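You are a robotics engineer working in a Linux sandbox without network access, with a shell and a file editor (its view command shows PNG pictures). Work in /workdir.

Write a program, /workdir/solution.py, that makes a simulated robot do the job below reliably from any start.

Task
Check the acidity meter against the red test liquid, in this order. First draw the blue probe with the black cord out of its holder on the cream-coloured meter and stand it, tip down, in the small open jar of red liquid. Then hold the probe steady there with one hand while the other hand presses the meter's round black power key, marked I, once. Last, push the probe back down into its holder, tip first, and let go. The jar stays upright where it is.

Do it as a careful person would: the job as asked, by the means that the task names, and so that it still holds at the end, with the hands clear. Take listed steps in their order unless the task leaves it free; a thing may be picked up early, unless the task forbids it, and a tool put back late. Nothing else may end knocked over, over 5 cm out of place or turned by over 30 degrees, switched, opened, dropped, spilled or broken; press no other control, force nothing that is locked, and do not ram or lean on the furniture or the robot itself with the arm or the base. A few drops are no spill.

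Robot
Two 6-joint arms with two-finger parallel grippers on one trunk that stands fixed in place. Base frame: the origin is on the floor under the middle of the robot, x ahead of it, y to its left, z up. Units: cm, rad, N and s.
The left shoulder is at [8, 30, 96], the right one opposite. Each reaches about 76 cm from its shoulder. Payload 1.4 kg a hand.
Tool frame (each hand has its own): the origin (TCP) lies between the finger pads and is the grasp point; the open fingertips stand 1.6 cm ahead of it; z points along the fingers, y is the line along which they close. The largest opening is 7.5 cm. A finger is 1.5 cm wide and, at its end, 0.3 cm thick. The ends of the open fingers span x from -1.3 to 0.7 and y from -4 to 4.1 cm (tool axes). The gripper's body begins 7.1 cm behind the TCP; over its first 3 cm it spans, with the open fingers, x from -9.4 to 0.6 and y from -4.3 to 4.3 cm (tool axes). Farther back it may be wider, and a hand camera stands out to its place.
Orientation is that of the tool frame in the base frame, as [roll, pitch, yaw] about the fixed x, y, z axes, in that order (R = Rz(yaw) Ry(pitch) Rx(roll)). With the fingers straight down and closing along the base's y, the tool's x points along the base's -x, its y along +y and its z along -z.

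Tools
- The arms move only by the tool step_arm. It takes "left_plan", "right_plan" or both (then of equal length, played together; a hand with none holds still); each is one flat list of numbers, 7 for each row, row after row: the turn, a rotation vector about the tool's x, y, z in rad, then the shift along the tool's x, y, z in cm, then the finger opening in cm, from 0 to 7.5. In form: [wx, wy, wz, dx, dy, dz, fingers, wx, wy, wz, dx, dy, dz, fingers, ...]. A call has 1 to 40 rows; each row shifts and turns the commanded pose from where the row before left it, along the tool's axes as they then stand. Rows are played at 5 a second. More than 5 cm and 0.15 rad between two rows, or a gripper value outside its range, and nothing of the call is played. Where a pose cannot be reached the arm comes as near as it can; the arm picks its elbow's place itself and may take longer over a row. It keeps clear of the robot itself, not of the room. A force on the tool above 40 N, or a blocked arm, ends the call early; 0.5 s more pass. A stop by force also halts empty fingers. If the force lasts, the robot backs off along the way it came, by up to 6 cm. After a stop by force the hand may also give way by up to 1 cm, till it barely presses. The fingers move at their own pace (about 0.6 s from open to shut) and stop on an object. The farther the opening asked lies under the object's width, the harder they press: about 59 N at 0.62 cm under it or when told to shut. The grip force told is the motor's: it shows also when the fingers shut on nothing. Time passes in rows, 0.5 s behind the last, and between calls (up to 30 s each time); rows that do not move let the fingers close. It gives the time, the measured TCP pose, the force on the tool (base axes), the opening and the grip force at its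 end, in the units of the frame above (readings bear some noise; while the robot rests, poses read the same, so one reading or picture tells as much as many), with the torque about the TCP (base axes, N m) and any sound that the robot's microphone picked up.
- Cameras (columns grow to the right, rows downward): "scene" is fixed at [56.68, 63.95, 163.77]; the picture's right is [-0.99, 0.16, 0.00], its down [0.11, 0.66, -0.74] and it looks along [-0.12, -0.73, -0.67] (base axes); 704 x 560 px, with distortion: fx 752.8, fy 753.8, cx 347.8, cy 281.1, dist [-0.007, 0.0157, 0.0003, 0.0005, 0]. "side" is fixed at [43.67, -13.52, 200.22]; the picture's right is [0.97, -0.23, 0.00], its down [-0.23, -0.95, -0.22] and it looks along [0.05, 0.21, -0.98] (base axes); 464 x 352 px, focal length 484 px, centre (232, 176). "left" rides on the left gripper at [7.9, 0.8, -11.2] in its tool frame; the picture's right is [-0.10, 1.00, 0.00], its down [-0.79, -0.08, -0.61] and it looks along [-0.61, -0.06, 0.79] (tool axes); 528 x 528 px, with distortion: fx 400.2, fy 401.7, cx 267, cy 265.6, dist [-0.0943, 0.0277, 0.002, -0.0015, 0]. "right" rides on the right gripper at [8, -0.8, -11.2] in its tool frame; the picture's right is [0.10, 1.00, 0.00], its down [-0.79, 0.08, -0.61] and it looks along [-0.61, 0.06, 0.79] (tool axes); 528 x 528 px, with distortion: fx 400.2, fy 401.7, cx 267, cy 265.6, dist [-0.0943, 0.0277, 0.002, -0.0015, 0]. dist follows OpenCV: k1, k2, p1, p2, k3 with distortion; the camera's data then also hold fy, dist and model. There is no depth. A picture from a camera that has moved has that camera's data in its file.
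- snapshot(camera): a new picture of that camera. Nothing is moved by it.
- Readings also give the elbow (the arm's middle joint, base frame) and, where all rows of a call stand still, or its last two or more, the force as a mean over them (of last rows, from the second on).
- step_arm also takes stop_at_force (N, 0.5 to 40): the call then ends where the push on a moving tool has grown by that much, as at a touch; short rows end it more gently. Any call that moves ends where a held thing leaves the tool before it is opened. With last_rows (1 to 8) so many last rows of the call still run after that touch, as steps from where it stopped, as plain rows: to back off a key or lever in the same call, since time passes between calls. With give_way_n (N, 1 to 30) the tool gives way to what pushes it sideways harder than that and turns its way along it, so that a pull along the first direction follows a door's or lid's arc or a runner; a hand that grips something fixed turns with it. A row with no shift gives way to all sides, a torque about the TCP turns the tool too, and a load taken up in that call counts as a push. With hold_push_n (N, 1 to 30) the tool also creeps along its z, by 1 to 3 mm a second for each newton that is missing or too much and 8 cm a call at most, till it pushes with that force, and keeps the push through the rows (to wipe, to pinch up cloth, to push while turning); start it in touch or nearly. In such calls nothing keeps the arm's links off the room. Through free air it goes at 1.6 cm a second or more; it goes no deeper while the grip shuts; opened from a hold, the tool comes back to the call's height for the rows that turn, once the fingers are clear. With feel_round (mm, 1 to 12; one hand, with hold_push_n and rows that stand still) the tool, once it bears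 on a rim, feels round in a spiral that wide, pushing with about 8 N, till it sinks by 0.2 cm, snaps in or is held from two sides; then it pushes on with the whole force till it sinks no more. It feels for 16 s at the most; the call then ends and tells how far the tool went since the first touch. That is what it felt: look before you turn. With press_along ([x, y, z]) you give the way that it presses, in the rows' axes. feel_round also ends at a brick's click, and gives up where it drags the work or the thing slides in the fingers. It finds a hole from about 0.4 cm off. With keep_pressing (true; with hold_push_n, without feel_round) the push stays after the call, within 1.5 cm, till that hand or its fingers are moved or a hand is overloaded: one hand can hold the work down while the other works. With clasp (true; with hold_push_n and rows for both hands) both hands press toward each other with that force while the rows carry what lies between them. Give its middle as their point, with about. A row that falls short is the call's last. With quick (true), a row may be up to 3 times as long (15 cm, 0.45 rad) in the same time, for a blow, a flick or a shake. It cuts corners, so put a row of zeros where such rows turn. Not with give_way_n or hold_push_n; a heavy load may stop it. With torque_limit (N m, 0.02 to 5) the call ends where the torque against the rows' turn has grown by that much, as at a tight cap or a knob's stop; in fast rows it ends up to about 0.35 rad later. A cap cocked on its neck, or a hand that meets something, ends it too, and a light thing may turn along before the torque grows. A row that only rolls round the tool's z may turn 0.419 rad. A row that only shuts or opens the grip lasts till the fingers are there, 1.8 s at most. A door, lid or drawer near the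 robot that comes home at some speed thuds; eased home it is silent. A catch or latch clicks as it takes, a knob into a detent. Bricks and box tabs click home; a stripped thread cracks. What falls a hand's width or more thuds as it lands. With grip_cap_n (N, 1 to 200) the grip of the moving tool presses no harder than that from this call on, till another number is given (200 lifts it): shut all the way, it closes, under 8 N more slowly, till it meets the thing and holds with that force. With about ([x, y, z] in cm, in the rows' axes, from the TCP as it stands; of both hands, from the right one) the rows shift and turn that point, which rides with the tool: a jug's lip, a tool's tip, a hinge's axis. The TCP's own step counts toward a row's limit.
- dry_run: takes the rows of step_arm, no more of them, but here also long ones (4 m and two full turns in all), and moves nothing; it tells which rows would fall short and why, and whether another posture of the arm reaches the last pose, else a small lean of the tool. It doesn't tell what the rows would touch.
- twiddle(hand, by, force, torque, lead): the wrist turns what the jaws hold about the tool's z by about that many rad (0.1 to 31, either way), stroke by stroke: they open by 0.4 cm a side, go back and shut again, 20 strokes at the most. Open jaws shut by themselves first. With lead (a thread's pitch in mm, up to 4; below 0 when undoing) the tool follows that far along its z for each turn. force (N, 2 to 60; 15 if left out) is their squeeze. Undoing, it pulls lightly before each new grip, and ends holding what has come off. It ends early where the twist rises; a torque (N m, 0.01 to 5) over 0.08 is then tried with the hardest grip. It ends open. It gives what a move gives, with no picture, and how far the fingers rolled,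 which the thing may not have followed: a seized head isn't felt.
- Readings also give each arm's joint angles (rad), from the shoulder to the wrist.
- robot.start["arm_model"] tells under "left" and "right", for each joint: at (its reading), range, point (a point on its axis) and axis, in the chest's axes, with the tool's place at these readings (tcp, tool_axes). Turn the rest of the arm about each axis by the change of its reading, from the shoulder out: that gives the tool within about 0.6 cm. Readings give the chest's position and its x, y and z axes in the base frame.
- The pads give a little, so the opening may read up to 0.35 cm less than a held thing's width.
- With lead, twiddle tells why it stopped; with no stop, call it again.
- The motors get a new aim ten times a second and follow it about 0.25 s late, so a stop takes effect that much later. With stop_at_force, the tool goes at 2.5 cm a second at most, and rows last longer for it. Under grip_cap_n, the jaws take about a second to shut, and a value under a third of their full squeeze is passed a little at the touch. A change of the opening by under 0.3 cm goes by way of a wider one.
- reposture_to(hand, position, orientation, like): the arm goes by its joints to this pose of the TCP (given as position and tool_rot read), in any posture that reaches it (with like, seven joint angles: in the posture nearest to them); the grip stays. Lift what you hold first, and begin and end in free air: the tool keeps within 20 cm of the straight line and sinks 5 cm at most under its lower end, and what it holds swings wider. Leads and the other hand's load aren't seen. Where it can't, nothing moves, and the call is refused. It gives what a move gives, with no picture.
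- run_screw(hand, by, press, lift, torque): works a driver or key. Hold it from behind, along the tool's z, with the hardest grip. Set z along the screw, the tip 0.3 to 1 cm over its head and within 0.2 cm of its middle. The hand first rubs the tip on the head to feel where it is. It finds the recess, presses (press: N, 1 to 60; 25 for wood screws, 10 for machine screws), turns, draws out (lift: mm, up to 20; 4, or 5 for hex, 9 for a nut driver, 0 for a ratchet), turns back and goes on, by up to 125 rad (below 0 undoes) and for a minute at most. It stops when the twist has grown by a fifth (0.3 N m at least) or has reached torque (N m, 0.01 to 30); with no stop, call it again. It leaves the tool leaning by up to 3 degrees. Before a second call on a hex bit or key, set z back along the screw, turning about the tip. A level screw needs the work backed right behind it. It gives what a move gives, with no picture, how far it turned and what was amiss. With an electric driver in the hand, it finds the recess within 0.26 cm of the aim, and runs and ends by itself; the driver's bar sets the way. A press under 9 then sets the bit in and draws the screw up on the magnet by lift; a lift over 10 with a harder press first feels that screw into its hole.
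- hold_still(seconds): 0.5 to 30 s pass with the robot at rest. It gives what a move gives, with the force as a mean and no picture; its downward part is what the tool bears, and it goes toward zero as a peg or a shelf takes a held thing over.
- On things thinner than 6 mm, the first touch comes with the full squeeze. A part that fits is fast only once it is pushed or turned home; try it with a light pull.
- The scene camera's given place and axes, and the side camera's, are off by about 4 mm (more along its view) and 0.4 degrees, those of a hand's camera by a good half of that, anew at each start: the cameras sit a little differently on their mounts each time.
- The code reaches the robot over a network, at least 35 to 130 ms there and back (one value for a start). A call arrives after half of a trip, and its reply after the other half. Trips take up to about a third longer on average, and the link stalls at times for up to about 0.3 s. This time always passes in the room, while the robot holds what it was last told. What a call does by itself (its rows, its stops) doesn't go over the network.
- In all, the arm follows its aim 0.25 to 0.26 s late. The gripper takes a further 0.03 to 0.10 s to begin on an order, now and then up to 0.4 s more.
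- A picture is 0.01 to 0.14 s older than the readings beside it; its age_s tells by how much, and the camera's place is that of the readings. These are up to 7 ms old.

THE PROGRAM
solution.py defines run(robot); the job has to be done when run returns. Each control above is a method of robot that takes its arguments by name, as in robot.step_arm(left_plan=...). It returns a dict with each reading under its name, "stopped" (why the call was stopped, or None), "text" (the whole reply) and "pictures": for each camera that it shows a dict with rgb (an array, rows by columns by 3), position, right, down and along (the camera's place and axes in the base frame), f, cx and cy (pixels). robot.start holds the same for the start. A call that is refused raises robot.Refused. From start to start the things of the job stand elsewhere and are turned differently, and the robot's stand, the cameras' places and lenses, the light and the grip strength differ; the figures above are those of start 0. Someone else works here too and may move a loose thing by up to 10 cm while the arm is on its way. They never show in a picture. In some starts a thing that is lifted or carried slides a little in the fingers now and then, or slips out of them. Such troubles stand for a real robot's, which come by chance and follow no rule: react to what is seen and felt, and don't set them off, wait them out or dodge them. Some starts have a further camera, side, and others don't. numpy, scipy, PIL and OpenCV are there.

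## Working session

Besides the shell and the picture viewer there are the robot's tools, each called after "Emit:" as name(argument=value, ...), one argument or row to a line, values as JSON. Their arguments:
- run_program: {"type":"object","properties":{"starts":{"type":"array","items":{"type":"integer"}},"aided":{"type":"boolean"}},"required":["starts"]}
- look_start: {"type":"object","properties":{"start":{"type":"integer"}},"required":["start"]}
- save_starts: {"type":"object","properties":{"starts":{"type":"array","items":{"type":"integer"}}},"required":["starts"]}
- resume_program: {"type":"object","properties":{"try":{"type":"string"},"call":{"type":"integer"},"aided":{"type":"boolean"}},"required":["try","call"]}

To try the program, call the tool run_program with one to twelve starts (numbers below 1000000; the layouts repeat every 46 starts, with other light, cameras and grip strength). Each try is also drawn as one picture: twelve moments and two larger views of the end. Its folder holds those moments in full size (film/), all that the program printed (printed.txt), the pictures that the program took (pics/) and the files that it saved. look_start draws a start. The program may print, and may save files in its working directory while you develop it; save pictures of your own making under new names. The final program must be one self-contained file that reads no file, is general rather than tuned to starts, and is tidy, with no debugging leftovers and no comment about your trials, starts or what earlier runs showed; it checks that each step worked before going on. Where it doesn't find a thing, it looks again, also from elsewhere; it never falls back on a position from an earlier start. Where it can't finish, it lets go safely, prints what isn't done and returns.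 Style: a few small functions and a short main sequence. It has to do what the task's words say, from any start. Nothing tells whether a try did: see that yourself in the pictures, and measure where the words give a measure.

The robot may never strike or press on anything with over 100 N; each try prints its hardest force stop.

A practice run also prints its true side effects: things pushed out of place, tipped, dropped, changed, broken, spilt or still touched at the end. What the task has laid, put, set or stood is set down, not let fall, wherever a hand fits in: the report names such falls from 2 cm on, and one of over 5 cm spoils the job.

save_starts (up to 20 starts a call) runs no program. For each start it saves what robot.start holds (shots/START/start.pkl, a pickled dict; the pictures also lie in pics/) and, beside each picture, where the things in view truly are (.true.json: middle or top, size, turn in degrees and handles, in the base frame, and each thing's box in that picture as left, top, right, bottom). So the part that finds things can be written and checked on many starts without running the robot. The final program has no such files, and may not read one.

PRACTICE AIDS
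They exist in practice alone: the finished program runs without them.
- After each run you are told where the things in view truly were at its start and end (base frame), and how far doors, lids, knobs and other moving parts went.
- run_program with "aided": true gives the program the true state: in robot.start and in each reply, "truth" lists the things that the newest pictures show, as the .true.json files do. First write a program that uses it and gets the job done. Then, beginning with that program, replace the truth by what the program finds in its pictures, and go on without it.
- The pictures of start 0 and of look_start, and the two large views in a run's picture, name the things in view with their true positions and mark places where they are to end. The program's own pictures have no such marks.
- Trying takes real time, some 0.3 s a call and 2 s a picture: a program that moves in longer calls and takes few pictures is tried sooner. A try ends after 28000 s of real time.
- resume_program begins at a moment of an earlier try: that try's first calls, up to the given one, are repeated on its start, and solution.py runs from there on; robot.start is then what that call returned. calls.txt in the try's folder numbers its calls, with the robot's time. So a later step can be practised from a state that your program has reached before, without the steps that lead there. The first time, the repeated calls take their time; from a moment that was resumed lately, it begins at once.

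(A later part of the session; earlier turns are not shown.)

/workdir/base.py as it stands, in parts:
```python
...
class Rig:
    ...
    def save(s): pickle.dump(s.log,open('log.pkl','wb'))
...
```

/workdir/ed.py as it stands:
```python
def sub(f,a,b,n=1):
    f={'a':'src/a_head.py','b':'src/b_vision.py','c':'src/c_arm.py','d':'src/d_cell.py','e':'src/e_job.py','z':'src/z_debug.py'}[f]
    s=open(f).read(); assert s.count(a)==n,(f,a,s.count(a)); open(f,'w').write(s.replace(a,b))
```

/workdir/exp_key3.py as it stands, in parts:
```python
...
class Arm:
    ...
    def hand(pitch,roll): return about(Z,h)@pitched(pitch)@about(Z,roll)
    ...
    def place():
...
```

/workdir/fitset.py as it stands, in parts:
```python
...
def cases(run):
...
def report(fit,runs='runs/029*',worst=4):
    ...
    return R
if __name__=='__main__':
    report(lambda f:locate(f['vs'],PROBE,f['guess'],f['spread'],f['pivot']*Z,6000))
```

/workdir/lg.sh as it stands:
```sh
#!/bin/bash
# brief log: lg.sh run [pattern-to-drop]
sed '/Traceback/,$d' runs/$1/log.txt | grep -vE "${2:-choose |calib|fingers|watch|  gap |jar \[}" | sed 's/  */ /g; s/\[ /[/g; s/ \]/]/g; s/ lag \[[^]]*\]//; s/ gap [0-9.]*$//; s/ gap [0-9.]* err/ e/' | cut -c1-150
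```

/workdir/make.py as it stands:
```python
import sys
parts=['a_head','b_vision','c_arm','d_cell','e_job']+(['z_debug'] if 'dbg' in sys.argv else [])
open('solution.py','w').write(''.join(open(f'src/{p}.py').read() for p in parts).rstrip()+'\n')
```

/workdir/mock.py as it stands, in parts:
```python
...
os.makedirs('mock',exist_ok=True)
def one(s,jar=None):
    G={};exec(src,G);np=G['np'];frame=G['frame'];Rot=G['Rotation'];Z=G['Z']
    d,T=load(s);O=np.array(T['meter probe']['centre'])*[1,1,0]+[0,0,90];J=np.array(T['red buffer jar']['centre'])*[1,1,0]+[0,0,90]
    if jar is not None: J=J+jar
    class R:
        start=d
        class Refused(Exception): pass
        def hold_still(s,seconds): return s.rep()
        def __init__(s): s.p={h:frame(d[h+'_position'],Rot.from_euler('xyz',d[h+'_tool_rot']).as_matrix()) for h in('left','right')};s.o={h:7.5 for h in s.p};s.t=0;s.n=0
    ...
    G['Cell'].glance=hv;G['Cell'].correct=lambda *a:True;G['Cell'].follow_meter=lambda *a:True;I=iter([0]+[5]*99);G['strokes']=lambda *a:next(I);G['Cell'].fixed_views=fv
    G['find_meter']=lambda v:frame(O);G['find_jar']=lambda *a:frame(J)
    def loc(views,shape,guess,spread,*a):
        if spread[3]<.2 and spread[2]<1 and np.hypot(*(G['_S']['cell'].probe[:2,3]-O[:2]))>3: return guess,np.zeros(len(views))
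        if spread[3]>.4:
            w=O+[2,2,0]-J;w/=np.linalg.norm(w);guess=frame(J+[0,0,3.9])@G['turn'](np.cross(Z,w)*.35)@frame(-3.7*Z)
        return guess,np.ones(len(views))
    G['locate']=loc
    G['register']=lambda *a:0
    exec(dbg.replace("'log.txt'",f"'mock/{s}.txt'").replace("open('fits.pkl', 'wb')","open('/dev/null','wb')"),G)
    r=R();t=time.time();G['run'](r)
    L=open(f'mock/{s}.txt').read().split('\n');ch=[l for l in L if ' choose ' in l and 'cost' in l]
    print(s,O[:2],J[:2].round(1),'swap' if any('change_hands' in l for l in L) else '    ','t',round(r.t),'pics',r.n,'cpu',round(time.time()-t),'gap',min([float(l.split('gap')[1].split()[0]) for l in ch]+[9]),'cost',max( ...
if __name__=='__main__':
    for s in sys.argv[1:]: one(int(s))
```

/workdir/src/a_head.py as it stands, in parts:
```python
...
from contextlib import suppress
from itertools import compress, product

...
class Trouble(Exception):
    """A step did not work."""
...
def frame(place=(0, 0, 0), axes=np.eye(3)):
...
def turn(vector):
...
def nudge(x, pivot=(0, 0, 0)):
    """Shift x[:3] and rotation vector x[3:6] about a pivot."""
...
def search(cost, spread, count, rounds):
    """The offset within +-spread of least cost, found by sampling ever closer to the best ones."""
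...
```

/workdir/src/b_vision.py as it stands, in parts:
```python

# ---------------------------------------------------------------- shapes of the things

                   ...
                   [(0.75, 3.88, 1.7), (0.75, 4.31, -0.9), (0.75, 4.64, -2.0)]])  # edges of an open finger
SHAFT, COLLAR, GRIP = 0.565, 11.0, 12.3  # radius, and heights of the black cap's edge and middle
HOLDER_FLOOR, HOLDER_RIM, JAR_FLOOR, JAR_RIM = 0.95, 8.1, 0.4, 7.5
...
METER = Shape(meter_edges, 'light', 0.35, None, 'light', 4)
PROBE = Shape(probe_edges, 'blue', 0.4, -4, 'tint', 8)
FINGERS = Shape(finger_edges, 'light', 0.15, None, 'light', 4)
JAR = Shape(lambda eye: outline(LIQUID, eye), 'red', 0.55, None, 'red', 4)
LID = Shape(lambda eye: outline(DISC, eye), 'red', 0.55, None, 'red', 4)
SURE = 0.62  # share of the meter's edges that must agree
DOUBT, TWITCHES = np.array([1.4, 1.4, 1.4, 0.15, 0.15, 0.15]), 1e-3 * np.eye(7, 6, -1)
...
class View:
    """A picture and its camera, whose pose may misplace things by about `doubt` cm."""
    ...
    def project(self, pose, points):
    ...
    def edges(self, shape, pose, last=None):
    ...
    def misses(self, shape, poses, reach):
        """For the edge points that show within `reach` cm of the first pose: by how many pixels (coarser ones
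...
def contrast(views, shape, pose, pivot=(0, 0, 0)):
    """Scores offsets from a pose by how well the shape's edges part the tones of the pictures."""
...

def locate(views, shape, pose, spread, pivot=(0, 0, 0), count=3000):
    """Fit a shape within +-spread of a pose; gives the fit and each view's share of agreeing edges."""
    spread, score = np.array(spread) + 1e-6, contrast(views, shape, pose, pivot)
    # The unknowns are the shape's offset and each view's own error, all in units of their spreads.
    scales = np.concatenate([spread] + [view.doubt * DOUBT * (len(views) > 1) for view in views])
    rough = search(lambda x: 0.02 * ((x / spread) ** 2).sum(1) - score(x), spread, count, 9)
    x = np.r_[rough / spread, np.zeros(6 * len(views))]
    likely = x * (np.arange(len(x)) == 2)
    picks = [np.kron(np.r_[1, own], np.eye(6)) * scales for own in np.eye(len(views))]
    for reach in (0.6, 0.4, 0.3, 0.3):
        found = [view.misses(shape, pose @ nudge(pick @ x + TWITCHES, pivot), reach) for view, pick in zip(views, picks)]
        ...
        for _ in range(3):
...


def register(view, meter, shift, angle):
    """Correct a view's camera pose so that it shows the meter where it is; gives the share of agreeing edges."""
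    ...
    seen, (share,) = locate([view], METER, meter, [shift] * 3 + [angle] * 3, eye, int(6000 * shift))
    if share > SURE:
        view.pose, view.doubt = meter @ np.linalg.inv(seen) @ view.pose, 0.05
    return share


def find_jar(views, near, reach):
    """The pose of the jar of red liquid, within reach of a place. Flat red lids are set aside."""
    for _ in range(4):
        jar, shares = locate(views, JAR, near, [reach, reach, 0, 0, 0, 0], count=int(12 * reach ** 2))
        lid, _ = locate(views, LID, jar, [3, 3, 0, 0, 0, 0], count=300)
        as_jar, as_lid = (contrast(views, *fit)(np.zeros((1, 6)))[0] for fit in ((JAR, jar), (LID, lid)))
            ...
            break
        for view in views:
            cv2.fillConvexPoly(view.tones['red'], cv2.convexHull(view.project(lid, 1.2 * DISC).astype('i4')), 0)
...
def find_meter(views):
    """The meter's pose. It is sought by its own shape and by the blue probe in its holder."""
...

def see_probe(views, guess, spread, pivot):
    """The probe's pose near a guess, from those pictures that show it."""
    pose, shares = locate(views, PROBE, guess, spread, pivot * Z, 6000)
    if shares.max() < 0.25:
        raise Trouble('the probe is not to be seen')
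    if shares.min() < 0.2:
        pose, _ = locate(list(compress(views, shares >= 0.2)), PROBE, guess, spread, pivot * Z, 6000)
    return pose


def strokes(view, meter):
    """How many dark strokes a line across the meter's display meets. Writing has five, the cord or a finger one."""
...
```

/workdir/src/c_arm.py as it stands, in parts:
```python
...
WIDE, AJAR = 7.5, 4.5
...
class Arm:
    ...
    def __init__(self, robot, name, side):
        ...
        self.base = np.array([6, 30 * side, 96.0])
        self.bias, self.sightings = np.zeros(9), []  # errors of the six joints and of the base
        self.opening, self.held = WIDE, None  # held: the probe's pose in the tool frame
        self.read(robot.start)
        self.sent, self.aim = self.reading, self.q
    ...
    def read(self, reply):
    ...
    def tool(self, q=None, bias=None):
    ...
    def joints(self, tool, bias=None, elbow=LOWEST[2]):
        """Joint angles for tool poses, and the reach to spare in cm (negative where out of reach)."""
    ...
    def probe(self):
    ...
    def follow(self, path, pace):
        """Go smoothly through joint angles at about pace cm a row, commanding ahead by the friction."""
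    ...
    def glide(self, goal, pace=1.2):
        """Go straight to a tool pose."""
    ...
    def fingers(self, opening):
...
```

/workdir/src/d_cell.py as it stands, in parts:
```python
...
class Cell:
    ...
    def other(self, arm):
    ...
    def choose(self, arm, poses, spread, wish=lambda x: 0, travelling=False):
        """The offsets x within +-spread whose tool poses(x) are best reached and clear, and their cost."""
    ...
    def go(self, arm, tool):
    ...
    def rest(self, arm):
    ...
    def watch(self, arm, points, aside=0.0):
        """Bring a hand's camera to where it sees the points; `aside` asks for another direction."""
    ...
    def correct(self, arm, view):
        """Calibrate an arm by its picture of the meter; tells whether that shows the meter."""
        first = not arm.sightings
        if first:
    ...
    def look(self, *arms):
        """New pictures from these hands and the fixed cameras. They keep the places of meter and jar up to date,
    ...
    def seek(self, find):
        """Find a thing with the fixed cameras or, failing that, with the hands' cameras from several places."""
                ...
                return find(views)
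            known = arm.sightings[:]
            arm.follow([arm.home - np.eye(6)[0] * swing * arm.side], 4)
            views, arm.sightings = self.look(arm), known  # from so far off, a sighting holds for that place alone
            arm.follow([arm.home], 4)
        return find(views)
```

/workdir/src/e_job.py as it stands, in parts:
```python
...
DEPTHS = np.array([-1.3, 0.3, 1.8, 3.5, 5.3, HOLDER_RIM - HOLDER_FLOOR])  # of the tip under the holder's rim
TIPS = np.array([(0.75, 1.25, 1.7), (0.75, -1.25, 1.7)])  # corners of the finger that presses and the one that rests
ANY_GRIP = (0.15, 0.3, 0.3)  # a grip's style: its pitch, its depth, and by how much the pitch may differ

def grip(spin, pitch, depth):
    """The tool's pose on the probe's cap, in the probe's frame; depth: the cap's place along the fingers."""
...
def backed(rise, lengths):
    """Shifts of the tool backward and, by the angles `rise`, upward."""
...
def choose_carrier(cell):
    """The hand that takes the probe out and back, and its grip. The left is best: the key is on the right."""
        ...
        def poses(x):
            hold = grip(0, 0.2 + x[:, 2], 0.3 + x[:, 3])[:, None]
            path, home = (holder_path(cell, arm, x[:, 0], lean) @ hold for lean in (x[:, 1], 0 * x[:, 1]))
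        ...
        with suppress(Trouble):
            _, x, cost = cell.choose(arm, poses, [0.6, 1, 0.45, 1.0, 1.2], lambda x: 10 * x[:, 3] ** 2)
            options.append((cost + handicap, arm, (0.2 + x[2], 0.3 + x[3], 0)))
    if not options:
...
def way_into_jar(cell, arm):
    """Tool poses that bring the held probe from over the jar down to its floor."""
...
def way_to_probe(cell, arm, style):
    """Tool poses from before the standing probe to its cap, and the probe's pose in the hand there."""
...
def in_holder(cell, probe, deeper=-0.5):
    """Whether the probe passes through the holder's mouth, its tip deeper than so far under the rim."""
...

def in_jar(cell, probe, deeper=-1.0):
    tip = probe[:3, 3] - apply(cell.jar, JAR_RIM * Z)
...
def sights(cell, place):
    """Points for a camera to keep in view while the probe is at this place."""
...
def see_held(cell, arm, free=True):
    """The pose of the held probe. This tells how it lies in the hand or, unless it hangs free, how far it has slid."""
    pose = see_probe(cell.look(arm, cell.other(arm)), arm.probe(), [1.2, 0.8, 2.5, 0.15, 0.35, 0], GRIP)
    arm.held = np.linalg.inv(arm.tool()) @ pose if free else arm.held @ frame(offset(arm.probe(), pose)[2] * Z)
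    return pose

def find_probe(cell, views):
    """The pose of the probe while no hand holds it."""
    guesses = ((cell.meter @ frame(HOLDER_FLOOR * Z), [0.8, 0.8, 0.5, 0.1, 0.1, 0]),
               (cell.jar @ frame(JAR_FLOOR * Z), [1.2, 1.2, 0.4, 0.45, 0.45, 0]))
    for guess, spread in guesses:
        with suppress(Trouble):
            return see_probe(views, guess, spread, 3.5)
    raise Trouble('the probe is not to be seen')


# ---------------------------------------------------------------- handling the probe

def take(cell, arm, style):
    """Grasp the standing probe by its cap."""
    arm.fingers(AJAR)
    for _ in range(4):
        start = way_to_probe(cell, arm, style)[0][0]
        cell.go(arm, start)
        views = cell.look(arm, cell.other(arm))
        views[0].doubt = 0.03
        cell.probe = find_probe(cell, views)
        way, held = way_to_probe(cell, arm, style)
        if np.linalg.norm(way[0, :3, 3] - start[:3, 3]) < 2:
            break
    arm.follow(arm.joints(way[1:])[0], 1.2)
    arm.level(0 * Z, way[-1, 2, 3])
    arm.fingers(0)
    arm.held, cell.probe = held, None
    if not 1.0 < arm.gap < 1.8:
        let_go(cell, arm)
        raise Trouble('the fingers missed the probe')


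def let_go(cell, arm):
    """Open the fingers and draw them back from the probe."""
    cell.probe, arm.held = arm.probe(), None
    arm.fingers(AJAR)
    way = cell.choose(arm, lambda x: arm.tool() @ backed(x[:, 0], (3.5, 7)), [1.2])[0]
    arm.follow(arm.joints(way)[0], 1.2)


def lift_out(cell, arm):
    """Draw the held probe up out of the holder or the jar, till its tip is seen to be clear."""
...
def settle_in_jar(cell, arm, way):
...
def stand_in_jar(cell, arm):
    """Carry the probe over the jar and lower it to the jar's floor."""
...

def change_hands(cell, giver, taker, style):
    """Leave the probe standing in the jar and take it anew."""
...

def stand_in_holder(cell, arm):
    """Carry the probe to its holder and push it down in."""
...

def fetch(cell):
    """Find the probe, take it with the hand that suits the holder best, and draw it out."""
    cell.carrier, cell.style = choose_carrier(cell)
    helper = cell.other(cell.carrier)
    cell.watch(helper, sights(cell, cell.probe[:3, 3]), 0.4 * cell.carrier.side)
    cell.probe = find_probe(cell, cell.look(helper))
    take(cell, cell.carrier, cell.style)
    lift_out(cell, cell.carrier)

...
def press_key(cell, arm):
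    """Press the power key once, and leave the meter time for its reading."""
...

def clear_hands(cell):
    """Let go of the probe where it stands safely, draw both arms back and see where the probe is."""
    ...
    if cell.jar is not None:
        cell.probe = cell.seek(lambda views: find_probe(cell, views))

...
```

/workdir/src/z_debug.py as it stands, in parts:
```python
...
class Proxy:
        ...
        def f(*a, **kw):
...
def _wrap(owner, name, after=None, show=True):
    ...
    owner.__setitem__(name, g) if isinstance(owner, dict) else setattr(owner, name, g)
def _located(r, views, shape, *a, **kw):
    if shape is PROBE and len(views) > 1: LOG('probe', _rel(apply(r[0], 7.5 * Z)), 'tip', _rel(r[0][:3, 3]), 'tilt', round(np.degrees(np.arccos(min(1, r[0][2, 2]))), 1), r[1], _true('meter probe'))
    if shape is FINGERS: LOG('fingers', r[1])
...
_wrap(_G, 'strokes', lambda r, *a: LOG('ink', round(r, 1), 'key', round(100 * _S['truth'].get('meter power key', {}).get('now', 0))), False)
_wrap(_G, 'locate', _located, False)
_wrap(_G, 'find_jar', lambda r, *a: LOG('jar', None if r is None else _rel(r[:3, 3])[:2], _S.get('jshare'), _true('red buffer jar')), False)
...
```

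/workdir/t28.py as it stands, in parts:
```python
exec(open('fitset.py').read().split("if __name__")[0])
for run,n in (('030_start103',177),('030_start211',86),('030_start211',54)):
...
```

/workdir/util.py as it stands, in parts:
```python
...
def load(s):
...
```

```bash
cd /workdir && export OMP_NUM_THREADS=1 && python - <<'EOF'
from ed import sub
s=open('src/b_vision.py').read()
a=s.index('def locate('); b=s.index('def register(')
s=s[:a]+'''def sketch(views, shape, pose, spread, pivot, count):
    """The offset within +-spread from a pose at which a shape stands out best."""
    spread, score = np.add(spread, 1e-6), contrast(views, shape, pose, pivot)
    return search(lambda x: 0.02 * ((x / spread) ** 2).sum(1) - score(x), spread, count, 9)


def refine(views, shape, pose, spread, pivot, rough):
    """Fit a shape from a rough offset on; gives its pose and each view's share of agreeing edges."""
    # The unknowns are the shape's offset and each view's own error, all in units of their spreads.
    scales = np.concatenate([np.add(spread, 1e-6)] + [view.doubt * DOUBT * (len(views) > 1) for view in views])
    x = np.r_[rough / scales[:6], np.zeros(6 * len(views))]
    picks = [np.kron(np.r_[1, own], np.eye(6)) * scales for own in np.eye(len(views))]
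    for reach in (0.6, 0.4, 0.3, 0.3):
        found = [view.misses(shape, pose @ nudge(pick @ x + TWITCHES, pivot), reach)
                 for view, pick in zip(views, picks)]
        slopes = np.vstack([(m[1:] - m[0]).T / TWITCHES.max() @ pick for (m, _), pick in zip(found, picks)])
        level = np.concatenate([m[0] for m, _ in found]) - slopes @ x
        for _ in range(3):
            weighted = slopes.T / (1 + ((level + slopes @ x) / 0.8) ** 2)
            x = np.linalg.solve(weighted @ slopes + 2 * np.eye(len(x)), -weighted @ level)
    return pose @ nudge((x * scales)[:6], pivot), np.array([(abs(m[0]) < 1.2).sum() / total for m, total in found])


def locate(views, shape, pose, spread, pivot=(0, 0, 0), count=3000):
    return refine(views, shape, pose, spread, pivot, sketch(views, shape, pose, spread, pivot, count))


'''+s[b:]
a=s.index('def see_probe('); b=s.index('def strokes(')
s=s[:a]+'''def see_probe(views, guess, spread, pivot):
    """The probe's pose near a guess. Few edges tell its place along its own axis, so that stays near the sketch."""
    rough = sketch(views, PROBE, guess, spread, pivot * Z, 6000)
    pose, shares = refine(views, PROBE, guess @ frame(rough[2] * Z), [*spread[:2], 0.3, *spread[3:]], pivot * Z,
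                          rough * (1, 1, 0, 1, 1, 1))
    if shares.max() < 0.25:
        raise Trouble('the probe is not to be seen')
    return pose


'''+s[b:]
open('src/b_vision.py','w').write(s)
EOF
cat > t27.py <<'EOF'
import sys
exec(open('fitset.py').read().split("if __name__")[0]); MODE=sys.argv[1]
def f1(vs,f):
    rough=sketch(vs,PROBE,f['guess'],f['spread'],f['pivot']*Z,6000); sp=f['spread']
    return refine(vs,PROBE,f['guess']@frame(rough[2]*Z),[*sp[:2],.3,*sp[3:]],f['pivot']*Z,rough*(1,1,0,1,1,1))
def fit(f):
    p,sh=f1(f['vs'],f)
    if sh.max()>=.25 and sh.min()<.2 and MODE=='re': p,_=f1(list(compress(f['vs'],sh>=.2)),f)
    return p,sh
if __name__=='__main__':
  R=report(fit,sys.argv[3] if len(sys.argv)>3 else 'runs/029* runs/030*',worst=int(sys.argv[2]))
  print([(r[1],r[2],r[5]) for r in R if r[0]=='absent' and r[5].max()>.2])
EOF
for a in "re 3" "none 3"; do echo "== $a"; python t27.py $a; done
```

```text
== re 3
absent 162 max share [0.12 0.12 0.29 0.96] sum [0.17 0.19 0.29 0.96]
held free    150 xy [0.13 0.33 0.59] z [0.06 0.26 0.68] tilt [0.5 1.  1.5] min max-share 0.77
       030_219 251 [ 0.23 -0.3   0.66] 0 [0.58 0.83 0.  ]
       030_219 36 [ 0.38 -0.34 -0.48] 0 [0.46 0.81 0.23]
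       030_211 54 [-0.05 -0.01 -0.68] 1 [0.42 0.79 0.75]
held holder  36 xy [0.12 0.27 0.43] z [0.05 0.22 0.4 ] tilt [0.5 1.  1.7] min max-share 0.31
held jar     35 xy [0.26 0.36 0.59] z [0.16 0.42 0.77] tilt [0.6 1.  2.3] min max-share 0.40
       030_219 157 [ 0.04 -0.06 -0.77] -1 [0.38 0.56 0.08]
       030_211 163 [-0.09  0.27  0.68] 0 [0.31 0.54 0.4 ]
       030_211 86 [ 0.56  0.2  -0.16] 0 [0.38 0.48 0.  ]
stand holder 55 xy [0.09 0.23 0.61] z [0.04 0.12 0.21] tilt [0.5 0.9 2.6] min max-share 0.35
       029_145 33 [-0.49  0.37 -0.09] 1 [0.33 0.38 0.15]
stand jar    73 xy [0.27 0.55 1.29] z [0.14 0.43 0.53] tilt [ 0.7  8.8 21.2] min max-share 0.42
       030_211 120 [-0.79 -1.02  0.25] 3 [0.9]
       030_211 196 [0.14 0.75 0.17] 16 [0.02 0.17 0.6 ]
       029_145 82 [-0.55  0.14  0.51] 0 [0.54 0.67 0.06]
[('030_211', 102, array([0.96, 0.  ])), ('030_211', 179, array([0.29, 0.  , 0.  ]))]
== none 3
absent 162 max share [0.12 0.19 0.29 0.96] sum [0.19 0.19 0.29 0.96]
held free    150 xy [0.13 0.33 0.59] z [0.06 0.26 0.64] tilt [0.5 1.  1.5] min max-share 0.77
       030_219 251 [ 0.23 -0.29  0.64] 0 [0.58 0.81 0.  ]
       030_219 124 [ 0.44 -0.38 -0.28] 1 [0.5  0.96 0.5 ]
       029_167 45 [0.3  0.48 0.2 ] 0 [0.48 0.98 0.85]
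held holder  36 xy [0.12 0.26 0.43] z [0.06 0.21 0.41] tilt [0.3 0.8 1.7] min max-share 0.31
held jar     35 xy [0.27 0.44 0.67] z [0.15 0.47 0.7 ] tilt [0.5 1.  2.3] min max-share 0.40
       030_211 86 [0.58 0.32 0.7 ] 0 [0.38 0.48 0.  ]
       030_211 163 [-0.04  0.27  0.64] 1 [0.31 0.54 0.4 ]
       029_103 53 [ 0.4  -0.48 -0.12] 2 [0.42 0.58 0.  ]
stand holder 55 xy [0.09 0.24 0.62] z [0.04 0.11 0.21] tilt [0.5 1.1 2.6] min max-share 0.35
       029_145 33 [-0.49  0.37 -0.07] 1 [0.33 0.38 0.15]
stand jar    73 xy [0.26 0.51 1.29] z [0.15 0.44 0.5 ] tilt [ 0.6  4.1 21.1] min max-share 0.42
       030_211 120 [-0.79 -1.02  0.28] 3 [0.9]
       029_145 82 [-0.58  0.1   0.5 ] 0 [0.54 0.67 0.06]
       029_145 91 [-0.53  0.2   0.49] 0 [0.52 0.69 0.  ]
[('030_211', 102, array([0.96, 0.  ])), ('030_211', 179, array([0.29, 0.  , 0.  ]))]
```

```bash
cd /workdir && sed -i 's/import compress, product/import product/' src/a_head.py && ./lg.sh 030_start211 "watch|  gap |jar \[|fingers|steer|calib|find_jar|tilt 0.0 |meter\?|left arm has no room XX" | awk '($1>=92 && $1<=116) || ($1>=163 && $1<=200) || $1>=225' | grep -vE "follow [lr] \[-(4[89]|5)" | cut -c1-125 | uniq | awk '!/probe \[/ || !s[$1]++' | head -78
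```

```text
 92 208 let_go left
 93 210 choose l [-0.87] cost 1.3 gap 3.1 spare 8.9
 94 215 follow l [-36.26 17.04 15.94] [-39. 11. -2.] e [-0.04 -0.03 0.08]
102 238 probe [-29.97 19.11 7.32] tip [-27.51 22.64 1.18] tilt 35.1 [0.96 0.] TRUE [-33.5 14.1 7.9] tilt 0
102 238 measure
102 238 fetch
102 238 choose_carrier
102 238 TROUBLE choose the left arm has no room there 
102 238 choose r [-0.02 0.63 -0.42 1. 0.4] cost 41.6 gap 0.4 spare -0.0
103 241 choose l [-0.35 0.01 0.94 0. 0.05] cost 0.3 gap 11.4 spare 9.1
104 245 follow l [-38.67 28.54 16.79] [-32. 50. -0.] e [0.04 0.04 -0.11]
106 245 probe [-33.61 14.25 8.35] tip [-33.59 14.19 0.85] tilt 0.5 [0.62 0.65] TRUE [-33.5 14.1 7.9] tilt 0
106 245 take right
107 248 choose r [-0.73 0. -0.02] cost 2.6 gap 2.3 spare 1.1
109 262 follow r [-40.69 13.67 11.8] [6. -13. -0.] e [0.04 0.1 0.15]
112 262 probe [-33.72 14.59 7.96] tip [-33.65 14.51 0.46] tilt 0.8 [0.33 0.48 0.5] TRUE [-33.5 14.1 7.9] tilt 0
112 262 choose r [-0.72 -0. 0.07] cost 3.8 gap 2.1 spare 0.9
113 267 follow r [-35.12 14.42 12.71] [6. -13. -1.] e [-0.11 -0.08 0.24]
114 271 let_go right
115 274 choose r [0.34] cost 0.2 gap 4.1 spare 1.5
116 278 follow r [-41.92 13.87 13.45] [7. -13. -1.] e [0.1 0.03 0.]
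116 278 clear_hands
163 378 probe [-33.44 15.34 8.43] tip [-33.85 15.25 0.94] tilt 3.2 [0.31 0.54 0.38] TRUE [-33.4 15.1 7.9] tilt 2
163 378 held [-1.42 0.18 11.67] pitch -12
163 378 change_hands right left
163 378 let_go right
164 381 choose r [-0.18] cost 0.1 gap 3.2 spare 5.7
165 386 follow r [-41.54 13.62 12.28] [15. -7. -0.] e [-0.01 0.12 -0.25]
168 386 probe [-33.78 15.39 7.92] tip [-32.65 16.09 0.54] tilt 10.2 [0.42 0.23 0.71] TRUE [-33.7 14.9 7.9] tilt 0
169 389 choose r [0.26 0. 0.35 0.03 0.03] cost 0.2 gap 10.1 spare 6.0
171 399 follow r [-40.53 4.73 17.05] [66. 48. 1.] e [0.03 0.08 0.25]
174 399 probe [-33.62 14.95 8.23] tip [-33.75 15.08 0.74] tilt 1.4 [0.62 0.56 0.] TRUE [-33.7 14.9 7.9] tilt 0
174 399 take left
175 403 choose l [0. 0. 0.] cost 0.0 gap 3.4 spare 6.7
176 409 follow l [-39.26 17.33 13.71] [-24. 10. 1.] e [-0.05 -0.07 -0.4]
179 409 probe [-0.4 -0.77 8.46] tip [-0.41 -0.8 0.96] tilt 0.2 [0.29 0. 0.] TRUE [-33.7 14.9 7.9] tilt 0
179 409 TROUBLE choose the left arm has no room there 
179 409 clear_hands
182 425 put_back
182 425 fetch
182 425 choose_carrier
182 425 TROUBLE choose the left arm has no room there 
182 425 choose r [-0.02 -0.64 -0.42 1. -0.55] cost 42.1 gap 0.4 spare -0.0
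183 428 choose l [-0.35 -0.01 -0.19 0.04 0.04] cost 0.3 gap 10.0 spare 9.9
184 432 follow l [-41.57 24.49 16.09] [-37. 48. 1.] e [0.04 -0.1 -0.18]
186 432 probe [-33.84 15.1 8.32] tip [-33.86 15.03 0.82] tilt 0.6 [0.58 0.56] TRUE [-33.7 14.9 7.9] tilt 0
186 432 take right
187 436 choose r [-0.33 -0. -0.01] cost 5.2 gap 1.4 spare 2.9
189 449 follow r [-40.02 11.76 11.68] [29. -12. -0.] e [0.05 0.1 0.03]
192 449 probe [-33.8 15.53 7.93] tip [-32.85 16.36 0.54] tilt 9.7 [0.42 0.21 0.77] TRUE [-33.7 14.9 7.9] tilt 0
192 449 choose r [-0.56 0. 1.15] cost 65.9 gap 0.3 spare -0.3
192 449 choose r [-0.56 -0. 1.2] cost 65.9 gap 0.3 spare -0.3
193 455 follow r [-39.36 13.33 16.48] [15. -21. 4.] e [0.03 0.09 -0.1]
196 455 probe [-33.7 15.43 7.84] tip [-32.67 16.14 0.44] tilt 9.6 [0.02 0.17 0.71] TRUE [-33.7 14.9 7.9] tilt 0
196 455 TROUBLE choose the right arm has no room there 
196 455 clear_hands
200 474 put_back
200 474 fetch
200 474 choose_carrier
200 474 TROUBLE choose the left arm has no room there 
200 474 choose r [-0.01 0.62 -0.42 1. -0.67] cost 41.8 gap 0.4 spare -0.0
200 474 choose l [-0.35 -0. 0.86 0.03 0.04] cost 0.3 gap 11.2 spare 9.1
231 538 probe [-33.36 15.05 16.48] tip [-34.04 15. 9.01] tilt 5.3 [0.48 0.96 0.6] TRUE [-33.3 14.9 16.1] tilt 4
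231 538 held [-1.57 -0.01 11.63] pitch -15
231 538 choose r [-0.65 0.1] cost 2.3 gap 2.9 spare 7.0
231 538 settle_in_jar right
232 545 follow r [-34.51 15.01 0.97] [11. -8. -0.] e [-0.08 0.12 0.06]
239 552 probe [-33.5 15.29 8.32] tip [-34.07 15.1 0.84] tilt 4.6 [0.27 0.52 0.4] TRUE [-33.4 15.1 7.9] tilt 4
239 552 held [-1.43 0.13 11.47] pitch -14
239 552 let_go right
240 555 choose r [0.53] cost 0.4 gap 3.3 spare 6.4
241 559 follow r [-40.98 14.28 13.78] [12. -7. -1.] e [0.12 0.18 -0.04]
245 576 put_back
245 576 fetch
245 576 choose_carrier
245 576 TROUBLE choose the left arm has no room there 
245 576 choose r [-0.02 -0.62 -0.42 1. -0.22] cost 41.9 gap 0.5 spare -0.0
245 576 choose l [-0.36 -0. 0.86 0.01 0.04] cost 0.3 gap 11.6 spare 8.8
```

```bash
cd /workdir && export OMP_NUM_THREADS=1 && cat > t29.py <<'EOF'
exec(open('fitset.py').read().split("if __name__")[0])
def tiles(run,n,size=400):
    f=[f for f in cases(run) if f['n']==n][-1]; out=[]
    j,sh=locate(f['vs'],JAR,f['jar'],[12,12,0,0,0,0],count=1728); print((j-f['jar'])[:2,3],sh)
    for v in f['vs']:
        im=cv2.imread(v.file)
        for p,c in ((f['jar'],(0,255,0)),(j,(255,255,0))):
          for q in v.project(p,v.edges(JAR,p)[0]): cv2.circle(im,tuple(q.round().astype(int).tolist()),2,c,-1)
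        out.append(cv2.resize(im,(size,size),interpolation=cv2.INTER_AREA))
    return np.hstack(out[:3])
a=sys.argv[1:]; cv2.imwrite('o.png',np.vstack([tiles('runs/'+r,int(n)) for r,n in zip(a[::2],a[1::2])]))
EOF
python t29.py 030_start219 42 030_start187 75
```

```text
[ 0.   -0.05] [0.   0.61 0.61]
[0.02 0.01] [0.   0.53 0.44]
```

View /workdir/o.png

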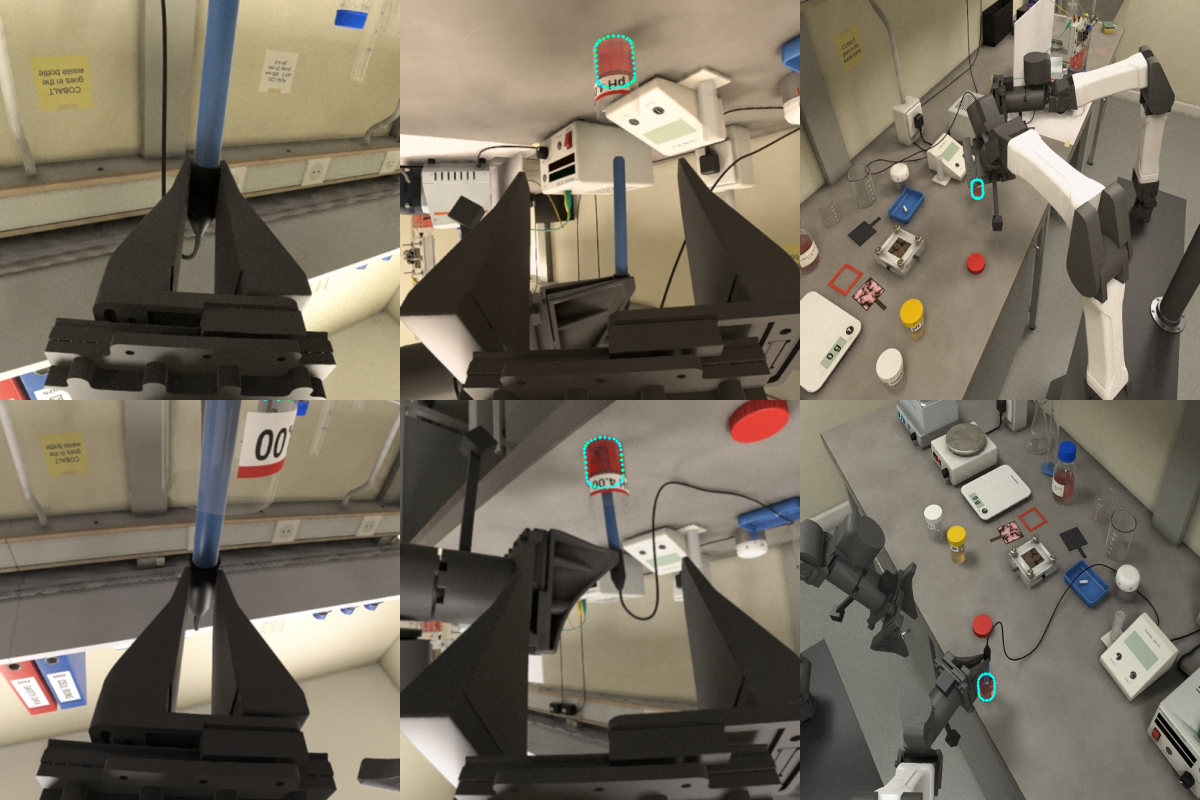

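```bash
cd /workdir && export OMP_NUM_THREADS=1 && cat > t30.py <<'EOF'
exec(open('fitset.py').read().split("if __name__")[0])
from multiprocessing import Pool
def one(run):
    out=[]; last=-9
    for f in cases(run):
        if f['n']<last+12 or len(f['vs'])<2: continue
        last=f['n']; vs=f['vs']
        for k,at in (('jar',f['jar']),('lid',f['meter']@frame((-26.5,21.4,0)))):
          for sub_ in (vs,vs[-1:]):
            j,sh=locate(sub_,JAR,at,[2.5,2.5,0,0,0,0],count=300); l,sl=locate(sub_,LID,j,[3,3,0,0,0,0],count=300)
            a,b=(contrast(sub_,*fit)(np.zeros((1,6)))[0]*len(sub_) for fit in ((JAR,j),(LID,l)))
            if sh.max()>.4: out.append((k=='jar',len(sub_)>1,a,b,sh.max(),sh.sum(),sl.max(),sl.sum()))
    return out
with Pool(2) as p: A=np.array(sum(p.map(one,sorted(glob.glob('runs/029*')+glob.glob('runs/030*'))),[]))
np.save('jl.npy',A); P=[0,2,10,50,90,98,100]
for k in (1,0):
  for m in (1,0):
    a=A[(A[:,0]==k)&(A[:,1]==m)]
    if len(a): print('jar' if k else 'lid','multi' if m else 'one',len(a),'ratio',np.percentile(a[:,2]/a[:,3],P),'\n   share sum diff',np.percentile(a[:,5]-a[:,7],P),'lid max',np.percentile(a[:,6],P))
EOF
python t30.py
```

```text
jar multi 145 ratio [0.72 0.9  1.03 1.35 1.68 1.95 2.  ] 
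   share sum diff [-0.34  0.09  0.25  0.59  1.03  1.25  1.3 ] lid max [0.1  0.13 0.2  0.33 0.43 0.5  0.73]
jar one 129 ratio [0.93 1.09 1.16 1.35 1.57 1.92 2.16] 
   share sum diff [0.03 0.06 0.13 0.39 0.58 0.69 0.71] lid max [0.07 0.13 0.23 0.37 0.47 0.5  0.63]
lid multi 41 ratio [0.54 0.57 0.69 0.8  1.   1.   1.  ] 
   share sum diff [-1.36 -1.34 -1.19 -0.58 -0.5  -0.42 -0.34] lid max [0.73 0.92 1.   1.   1.   1.   1.  ]
lid one 41 ratio [0.74 0.78 0.85 1.   1.   1.05 1.17] 
   share sum diff [-0.58 -0.58 -0.58 -0.53 -0.21  0.13  0.23] lid max [0.4  0.43 0.73 1.   1.   1.   1.  ]
```

```bash
cd /workdir && export OMP_NUM_THREADS=1 && python - <<'EOF'
from ed import sub
def cut(f,a,b,new):
    f={'b':'src/b_vision.py','c':'src/c_arm.py','d':'src/d_cell.py','e':'src/e_job.py'}[f]
    s=open(f).read(); i=s.index(a); j=s.index(b,i+1); open(f,'w').write(s[:i]+new+s[j:])
cut('b','        lid, _ = locate(views, LID','        for view in views:','''        if shares.max() > 0.4 and np.linalg.norm(jar - near) < 0.6:
            return jar
        lid, as_lid = locate(views, LID, jar, [3, 3, 0, 0, 0, 0], count=300)
        if shares.max() > 0.4 and shares.sum() > max(0.6, as_lid.sum()):
            return jar
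''')
sub('b','''    """The pose of the jar of red liquid, within reach of a place. Flat red lids are set aside."""
    for _ in range(4):''','''    """The pose of the jar of red liquid, within reach of a place. Other red things are blotted out in turn."""
    for _ in range(3):''')
sub('b','0.565, 11.0, 12.3  # radius, and heights of the black cap\'s edge and middle','0.565, 11.0, 12.6  # radius, and heights of the black cap\'s edge and of the grip on it')
cut('b','def see_probe(','def strokes(','''def see_probe(views, guess, spread, pivot):
    """The probe's pose near a guess, and how well it shows. Few edges tell its place along its own axis,
    so that stays near the sketch."""
    rough = sketch(views, PROBE, guess, spread, pivot * Z, 6000)
    pose, shares = refine(views, PROBE, guess @ frame(rough[2] * Z), [*spread[:2], 0.3, *spread[3:]], pivot * Z,
                          rough * (1, 1, 0, 1, 1, 1))
    return pose, shares.sum() * (shares.max() > 0.25)


''')
# cell
sub('c',"        self.bias, self.sightings = np.zeros(9), []  # errors of the six joints and of the base\n","        self.bias, self.sightings = np.zeros(9), []  # errors of the six joints and of the base\n        self.mount_share = 0.6  # of the fingers' edges, in the picture that the camera's mount was fitted by\n")
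cut('d','        first = not arm.sightings','        if share > SURE:\n            arm.calibrate','''        if arm.opening == WIDE and arm.mount_share < 0.95:
            tool, (share,) = locate([view], FINGERS, arm.tool(), [0.8, 0.8, 0.8, 0, 0, 0])
            if share > arm.mount_share:
                arm.mount, arm.mount_share = np.linalg.inv(tool) @ view.pose, share
        share = register(view, self.meter, *((0.6, 0.025) if arm.sightings else (2.5, 0.11)))
''')
sub('d','''            known = arm.sightings[:]
            arm.follow([arm.home - np.eye(6)[0] * swing * arm.side], 4)
            views, arm.sightings = self.look(arm), known  # from so far off, a sighting holds for that place alone
''','''            known = arm.bias, arm.sightings[:]
            arm.follow([arm.home - np.eye(6)[0] * swing * arm.side], 4)
            views = self.look(arm)
            arm.bias, arm.sightings = known  # from so far off, a sighting holds for that place alone
''')
# job
sub('e','ANY_GRIP = (0.15, 0.3, 0.3)','ANY_GRIP = (0.15, 0, 0.3)')
sub('e','grip(0, 0.2 + x[:, 2], 0.3 + x[:, 3])','grip(0, 0.2 + x[:, 2], x[:, 3])')
sub('e','[0.6, 1, 0.45, 1.0, 1.2], lambda x: 10 * x[:, 3] ** 2','[0.6, 1, 0.45, 1.1, 1.2], lambda x: 30 * x[:, 3] ** 2')
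sub('e','(0.2 + x[2], 0.3 + x[3], 0)','(0.2 + x[2], x[3], 0)')
sub('e','''    pose = see_probe(cell.look(arm, cell.other(arm)), arm.probe(), [1.2, 0.8, 2.5, 0.15, 0.35, 0], GRIP)
''','''    pose, shown = see_probe(cell.look(arm, cell.other(arm)), arm.probe(), [1.2, 0.8, 2.5, 0.15, 0.35, 0], GRIP)
    if not shown:
        raise Trouble('the probe is not to be seen in the hand')
''')
cut('e','def find_probe(','def lift_out(','''def find_probe(cell, views):
    """Note the pose of the probe while no hand holds it."""
    fits = [see_probe(views, cell.meter @ frame(HOLDER_FLOOR * Z), [0.8, 0.8, 0.5, 0.1, 0.1, 0], 3.5),
            see_probe(views, cell.jar @ frame(JAR_FLOOR * Z), [1.2, 1.2, 0.4, 0.45, 0.45, 0], 3.5)]
    pose, shown = max(fits, key=lambda fit: fit[1])
    if not shown:
        raise Trouble('the probe is not to be seen')
    cell.probe = pose


# ---------------------------------------------------------------- handling the probe

def approach(cell, arm, style):
    """Bring the open fingers round the standing probe's cap; gives the probe's pose in the hand."""
    for _ in range(4):
        start = way_to_probe(cell, arm, style)[0][0]
        cell.go(arm, start)
        views = cell.look(arm, cell.other(arm))
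        views[0].doubt = 0.03
        find_probe(cell, views)
        way, held = way_to_probe(cell, arm, style)
        if np.linalg.norm(way[0, :3, 3] - start[:3, 3]) < 2:
            break
    arm.follow(arm.joints(way[1:])[0], 1.2)
    arm.level(0 * Z, way[-1, 2, 3])
    return held


def take(cell, arm, style):
    """Grasp the standing probe while the other hand watches. A narrow grip is on the cap's edge and is made anew."""
    helper = cell.other(arm)
    cell.watch(helper, sights(cell, cell.probe[:3, 3]), 0.35 * arm.side)
    find_probe(cell, cell.look(helper))
    arm.fingers(AJAR)
    for deeper, least in ((0, 1.37), (0.5, 1.37), (0.5, 1.0)):
        held = approach(cell, arm, np.subtract(style, (0, deeper, 0)))
        arm.fingers(0)
        arm.held, cell.probe = held, None
        if least < arm.gap < 1.8:
            return
        let_go(cell, arm)
    raise Trouble('the fingers miss the probe')


def let_go(cell, arm):
    """Open the fingers, draw them back and see how the probe has come to rest."""
    cell.probe, arm.held = arm.probe(), None
    arm.fingers(AJAR)
    way = cell.choose(arm, lambda x: arm.tool() @ backed(x[:, 0], (3.5, 7)), [1.2])[0]
    arm.follow(arm.joints(way)[0], 1.2)
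    with suppress(Trouble):
        find_probe(cell, cell.look(arm, cell.other(arm)))


''')
cut('e','def change_hands(','def stand_in_holder(','''def hold_in_jar(cell, arm, style):
    """Take the probe that stands in the jar, and set it upright in the jar's middle."""
    take(cell, arm, style)
    down = way_into_jar(cell, arm)[-1]
    arm.glide(frame(0.8 * Z) @ down, 0.7)
    settle_in_jar(cell, arm, down[None])


''')
cut('e','def fetch(','# ------','''def fetch(cell):
    """Take the probe with the hand that suits the holder best, and draw it out of the holder or the jar."""
    cell.carrier, cell.style = choose_carrier(cell)
    (hold_in_jar if in_jar(cell, cell.probe) else take)(cell, cell.carrier, cell.style)
    lift_out(cell, cell.carrier)


''')
cut('e','    fetch(cell)\n    stand_in_jar','def clear_hands(','''    if not in_jar(cell, cell.probe):
        fetch(cell)
        stand_in_jar(cell, cell.carrier)
        if cell.carrier is cell.right or not COLLAR < np.linalg.inv(cell.left.held)[2, 3] < GRIP + 0.8:
            let_go(cell, cell.carrier)
    if cell.left.held is None:
        hold_in_jar(cell, cell.left, cell.style if cell.carrier is cell.left else ANY_GRIP)
    press_key(cell, cell.right)


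def put_back(cell):
    """Push the probe back into its holder."""
    if cell.left.held is not None:
        cell.watch(cell.right, sights(cell, cell.jar[:3, 3]))
        (lift_out if cell.carrier is cell.left else let_go)(cell, cell.left)
    if cell.probe is not None and not is_home(cell):
        fetch(cell)
    if cell.probe is None:
        stand_in_holder(cell, cell.carrier)
        let_go(cell, cell.carrier)
    clear_hands(cell)
    if not is_home(cell):
        raise Trouble('the probe has not stayed in its holder')


''')
sub('e','def in_jar(','''def is_home(cell):
    return in_holder(cell, cell.probe, DEPTHS[-1] - 0.4)


def in_jar(''')
sub('e','        cell.probe = cell.seek(lambda views: find_probe(cell, views))','        cell.seek(lambda views: find_probe(cell, views))')
# debug
sub('z',"def _located(r, views, shape, *a, **kw):\n    if shape is PROBE and len(views) > 1:","def _located(r, views, shape, *a, **kw):\n    if shape is PROBE and 'm0' in _S and r[1].max() > 0.12:")
sub('z',"_wrap(_G, 'locate', _located, False)","_wrap(_G, 'refine', _located, False)")
sub('z',"change_hands","hold_in_jar")
EOF
cat > t31.py <<'EOF'
import sys
exec(''.join(open(f'src/{p}.py').read() for p in['a_head','b_vision']))
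from util import load
from multiprocessing import Pool
np.set_printoptions(precision=2,suppress=True,linewidth=200)
def one(a):
    s,names=a; d,T=load(s); O=np.array(T['meter probe']['centre'][:2]); J=np.array(T['red buffer jar']['centre'][:2])
    vs=[View(d['pictures'][n],.7) for n in names]
    try: m=find_meter(vs)
    except Trouble: return s,np.nan,np.nan,np.nan
    m2,sh=locate(vs,METER,m,[.5,.5,0,0,0,.025],-7*Y,750)
    for v in vs: register(v,m,1.2,.016)
    try: j=find_jar(vs,m@frame(-22*X),32); e=np.linalg.norm(j[:2,3]-m[:2,3]-J+O)
    except Trouble: e=np.nan
    return s,np.linalg.norm(m[:2,3]-O),np.degrees(np.arctan2(m[1,0],m[0,0])),e
with Pool(2) as p:
    for names in (('scene',),('scene','side')):
        A=np.array(p.map(one,[(s,names) for s in range(60)])); print(names,np.nanpercentile(abs(A[:,1:]),[50,90,100],axis=0).T.tolist().__repr__()[:0],np.nanpercentile(abs(A[:,1:]),[50,90,100],axis=0).T.ravel(),'meter none',A[np.isnan(A[:,1]),0],'jar none',A[np.isnan(A[:,3]),0],'bad',A[A[:,3]>1.2][:,[0,3]].tolist())
EOF
time python t31.py
```

```text
('scene',)  [0.71 1.34 1.82 0.2  0.53 0.81 0.12 0.29 0.5 ] meter none [53.] jar none [29. 30. 53.] bad []
('scene', 'side')  [0.56 1.12 1.4  0.2  0.5  0.71 0.13 0.25 1.38] meter none [] jar none [] bad [[53.0, 1.3826959986069682]]
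real	1m46.075s
user	3m15.101s
sys	0m0.933s
```

```bash
cd /workdir && export OMP_NUM_THREADS=1 && python - <<'EOF'
s=open('/workdir/mock.py').read()
a=s.index('    def loc('); b=s.index("    G['register']")
s=s[:a]+'''    def loc(views,guess,spread,pivot):
        c=G['_S']['cell']
        if pivot>10: return guess,1
        far=np.hypot(*(c.probe[:2,3]-O[:2]))>3
        if spread[3]<.2: return guess,1-far
        w=O+[2,2,0]-J if lean==1 else np.array([np.cos(lean),np.sin(lean),0]);w/=np.linalg.norm(w)
        return frame(J+[0,0,3.9])@G['turn'](np.cross(Z,w)*.35*bool(lean))@frame(-3.7*Z),1*far
    G['see_probe']=loc
'''+s[b:]
s=s.replace('def one(s,jar=None):','def one(s,jar=None,lean=1):').replace("'see_probe' not in l","'left arm has no room' not in l")
s=s.replace("any('change_hands' in l","any('hold_in_jar' in l").replace("if 'TROUBLE' in l and 'left arm has no room' not in l][:4]","if 'TROUBLE' in l and 'choose_carrier' not in L[L.index(l)-1]][:4]")
s=s.replace("    for s in sys.argv[1:]: one(int(s))","    from multiprocessing import Pool\n    with Pool(2) as p: p.starmap(one,[(int(a.split(':')[0]),None,float((a+':1').split(':')[1])) for a in sys.argv[1:]],1)")
open('/workdir/mock.py','w').write(s)
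EOF
timeout 570 python mock.py 0 3 5 7 27 41 11 35 27:3.1 27:4.7 7:1.6 41:3.1 2>&1 | grep -v "^no side" | cut -c1-220
```

```text
cleared 237 3 [78.5 -2.4] [44.4  5.5] swap t 334 pics 127 cpu 11 gap 0.4 cost 136.0 []
cleared 180 0 [68.5 -2.4] [52.9 13.9]      t 230 pics 97 cpu 12 gap 0.7 cost 24.6 []
cleared 238 5 [78.5 -2.4] [45.4 -2. ] swap t 337 pics 127 cpu 10 gap 0.4 cost 135.1 []
cleared 237 7 [78.5 -2.4] [49.3  6.2] swap t 332 pics 127 cpu 11 gap 0.2 cost 153.0 []
cleared 235 27 [78.5 -2.4] [44.6 12.9] swap t 328 pics 127 cpu 12 gap 0.4 cost 140.0 []
cleared 234 41 [ 68.5 -22.4] [ 50.  -10.7] swap t 312 pics 127 cpu 10 gap 0.7 cost 23.9 []
cleared 235 11 [73.5 -7.4] [60.1 -2.9] swap t 327 pics 127 cpu 11 gap 0.2 cost 133.5 []
cleared 235 35 [73.5 -7.4] [58.6 -7.8] swap t 328 pics 127 cpu 13 gap 0.5 cost 30.3 []
cleared 240 27 [78.5 -2.4] [44.6 12.9] swap t 350 pics 127 cpu 11 gap 0.4 cost 139.8 []
cleared 239 27 [78.5 -2.4] [44.6 12.9] swap t 355 pics 127 cpu 13 gap 0.4 cost 139.8 []
cleared 238 7 [78.5 -2.4] [49.3  6.2] swap t 334 pics 127 cpu 13 gap 0.3 cost 153.5 []
cleared 234 41 [ 68.5 -22.4] [ 50.  -10.7] swap t 322 pics 127 cpu 13 gap 0.7 cost 23.9 []
```

```bash
cd /workdir && for s in 3 7 11; do echo == $s; grep -B3 -E "cost (1[0-9][0-9]|[5-9][0-9])\." mock/$s.txt | grep -vE "follow|jar \[|steer|^--" | sed 's/  */ /g' | cut -c1-110; done
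```

```text
== 3
 24 44 measure
 24 44 fetch
 24 44 choose_carrier
 24 44 choose l [ 0.01 0.62 -0.45 1.1 0.37] cost 135.8 gap 0.4 spare -0.8
169 230 fetch
169 230 choose_carrier
169 230 choose l [ 0.02 0.68 -0.45 1.1 0.25] cost 136.0 gap 0.4 spare -0.8
== 7
 24 44 measure
 24 44 fetch
 24 44 choose_carrier
 24 44 choose l [-0.04 0.65 -0.39 1.09 -0.69] cost 153.0 gap 0.3 spare -0.9
170 227 fetch
170 227 choose_carrier
170 227 choose l [-0.01 -0.66 -0.38 1.1 1.11] cost 153.5 gap 0.3 spare -0.9
== 11
 24 42 measure
 24 42 fetch
 24 42 choose_carrier
 24 42 choose l [-0.12 0.69 -0.45 -0.68 -1.19] cost 133.5 gap 0.2 spare -0.4
167 220 fetch
167 220 choose_carrier
167 220 choose l [-0.12 -0.86 -0.45 -0.67 1.2 ] cost 115.9 gap 0.3 spare -0.4
```

```bash
cd /workdir && python make.py dbg && cp -r src bak/src8
```

```text
(no output)
```

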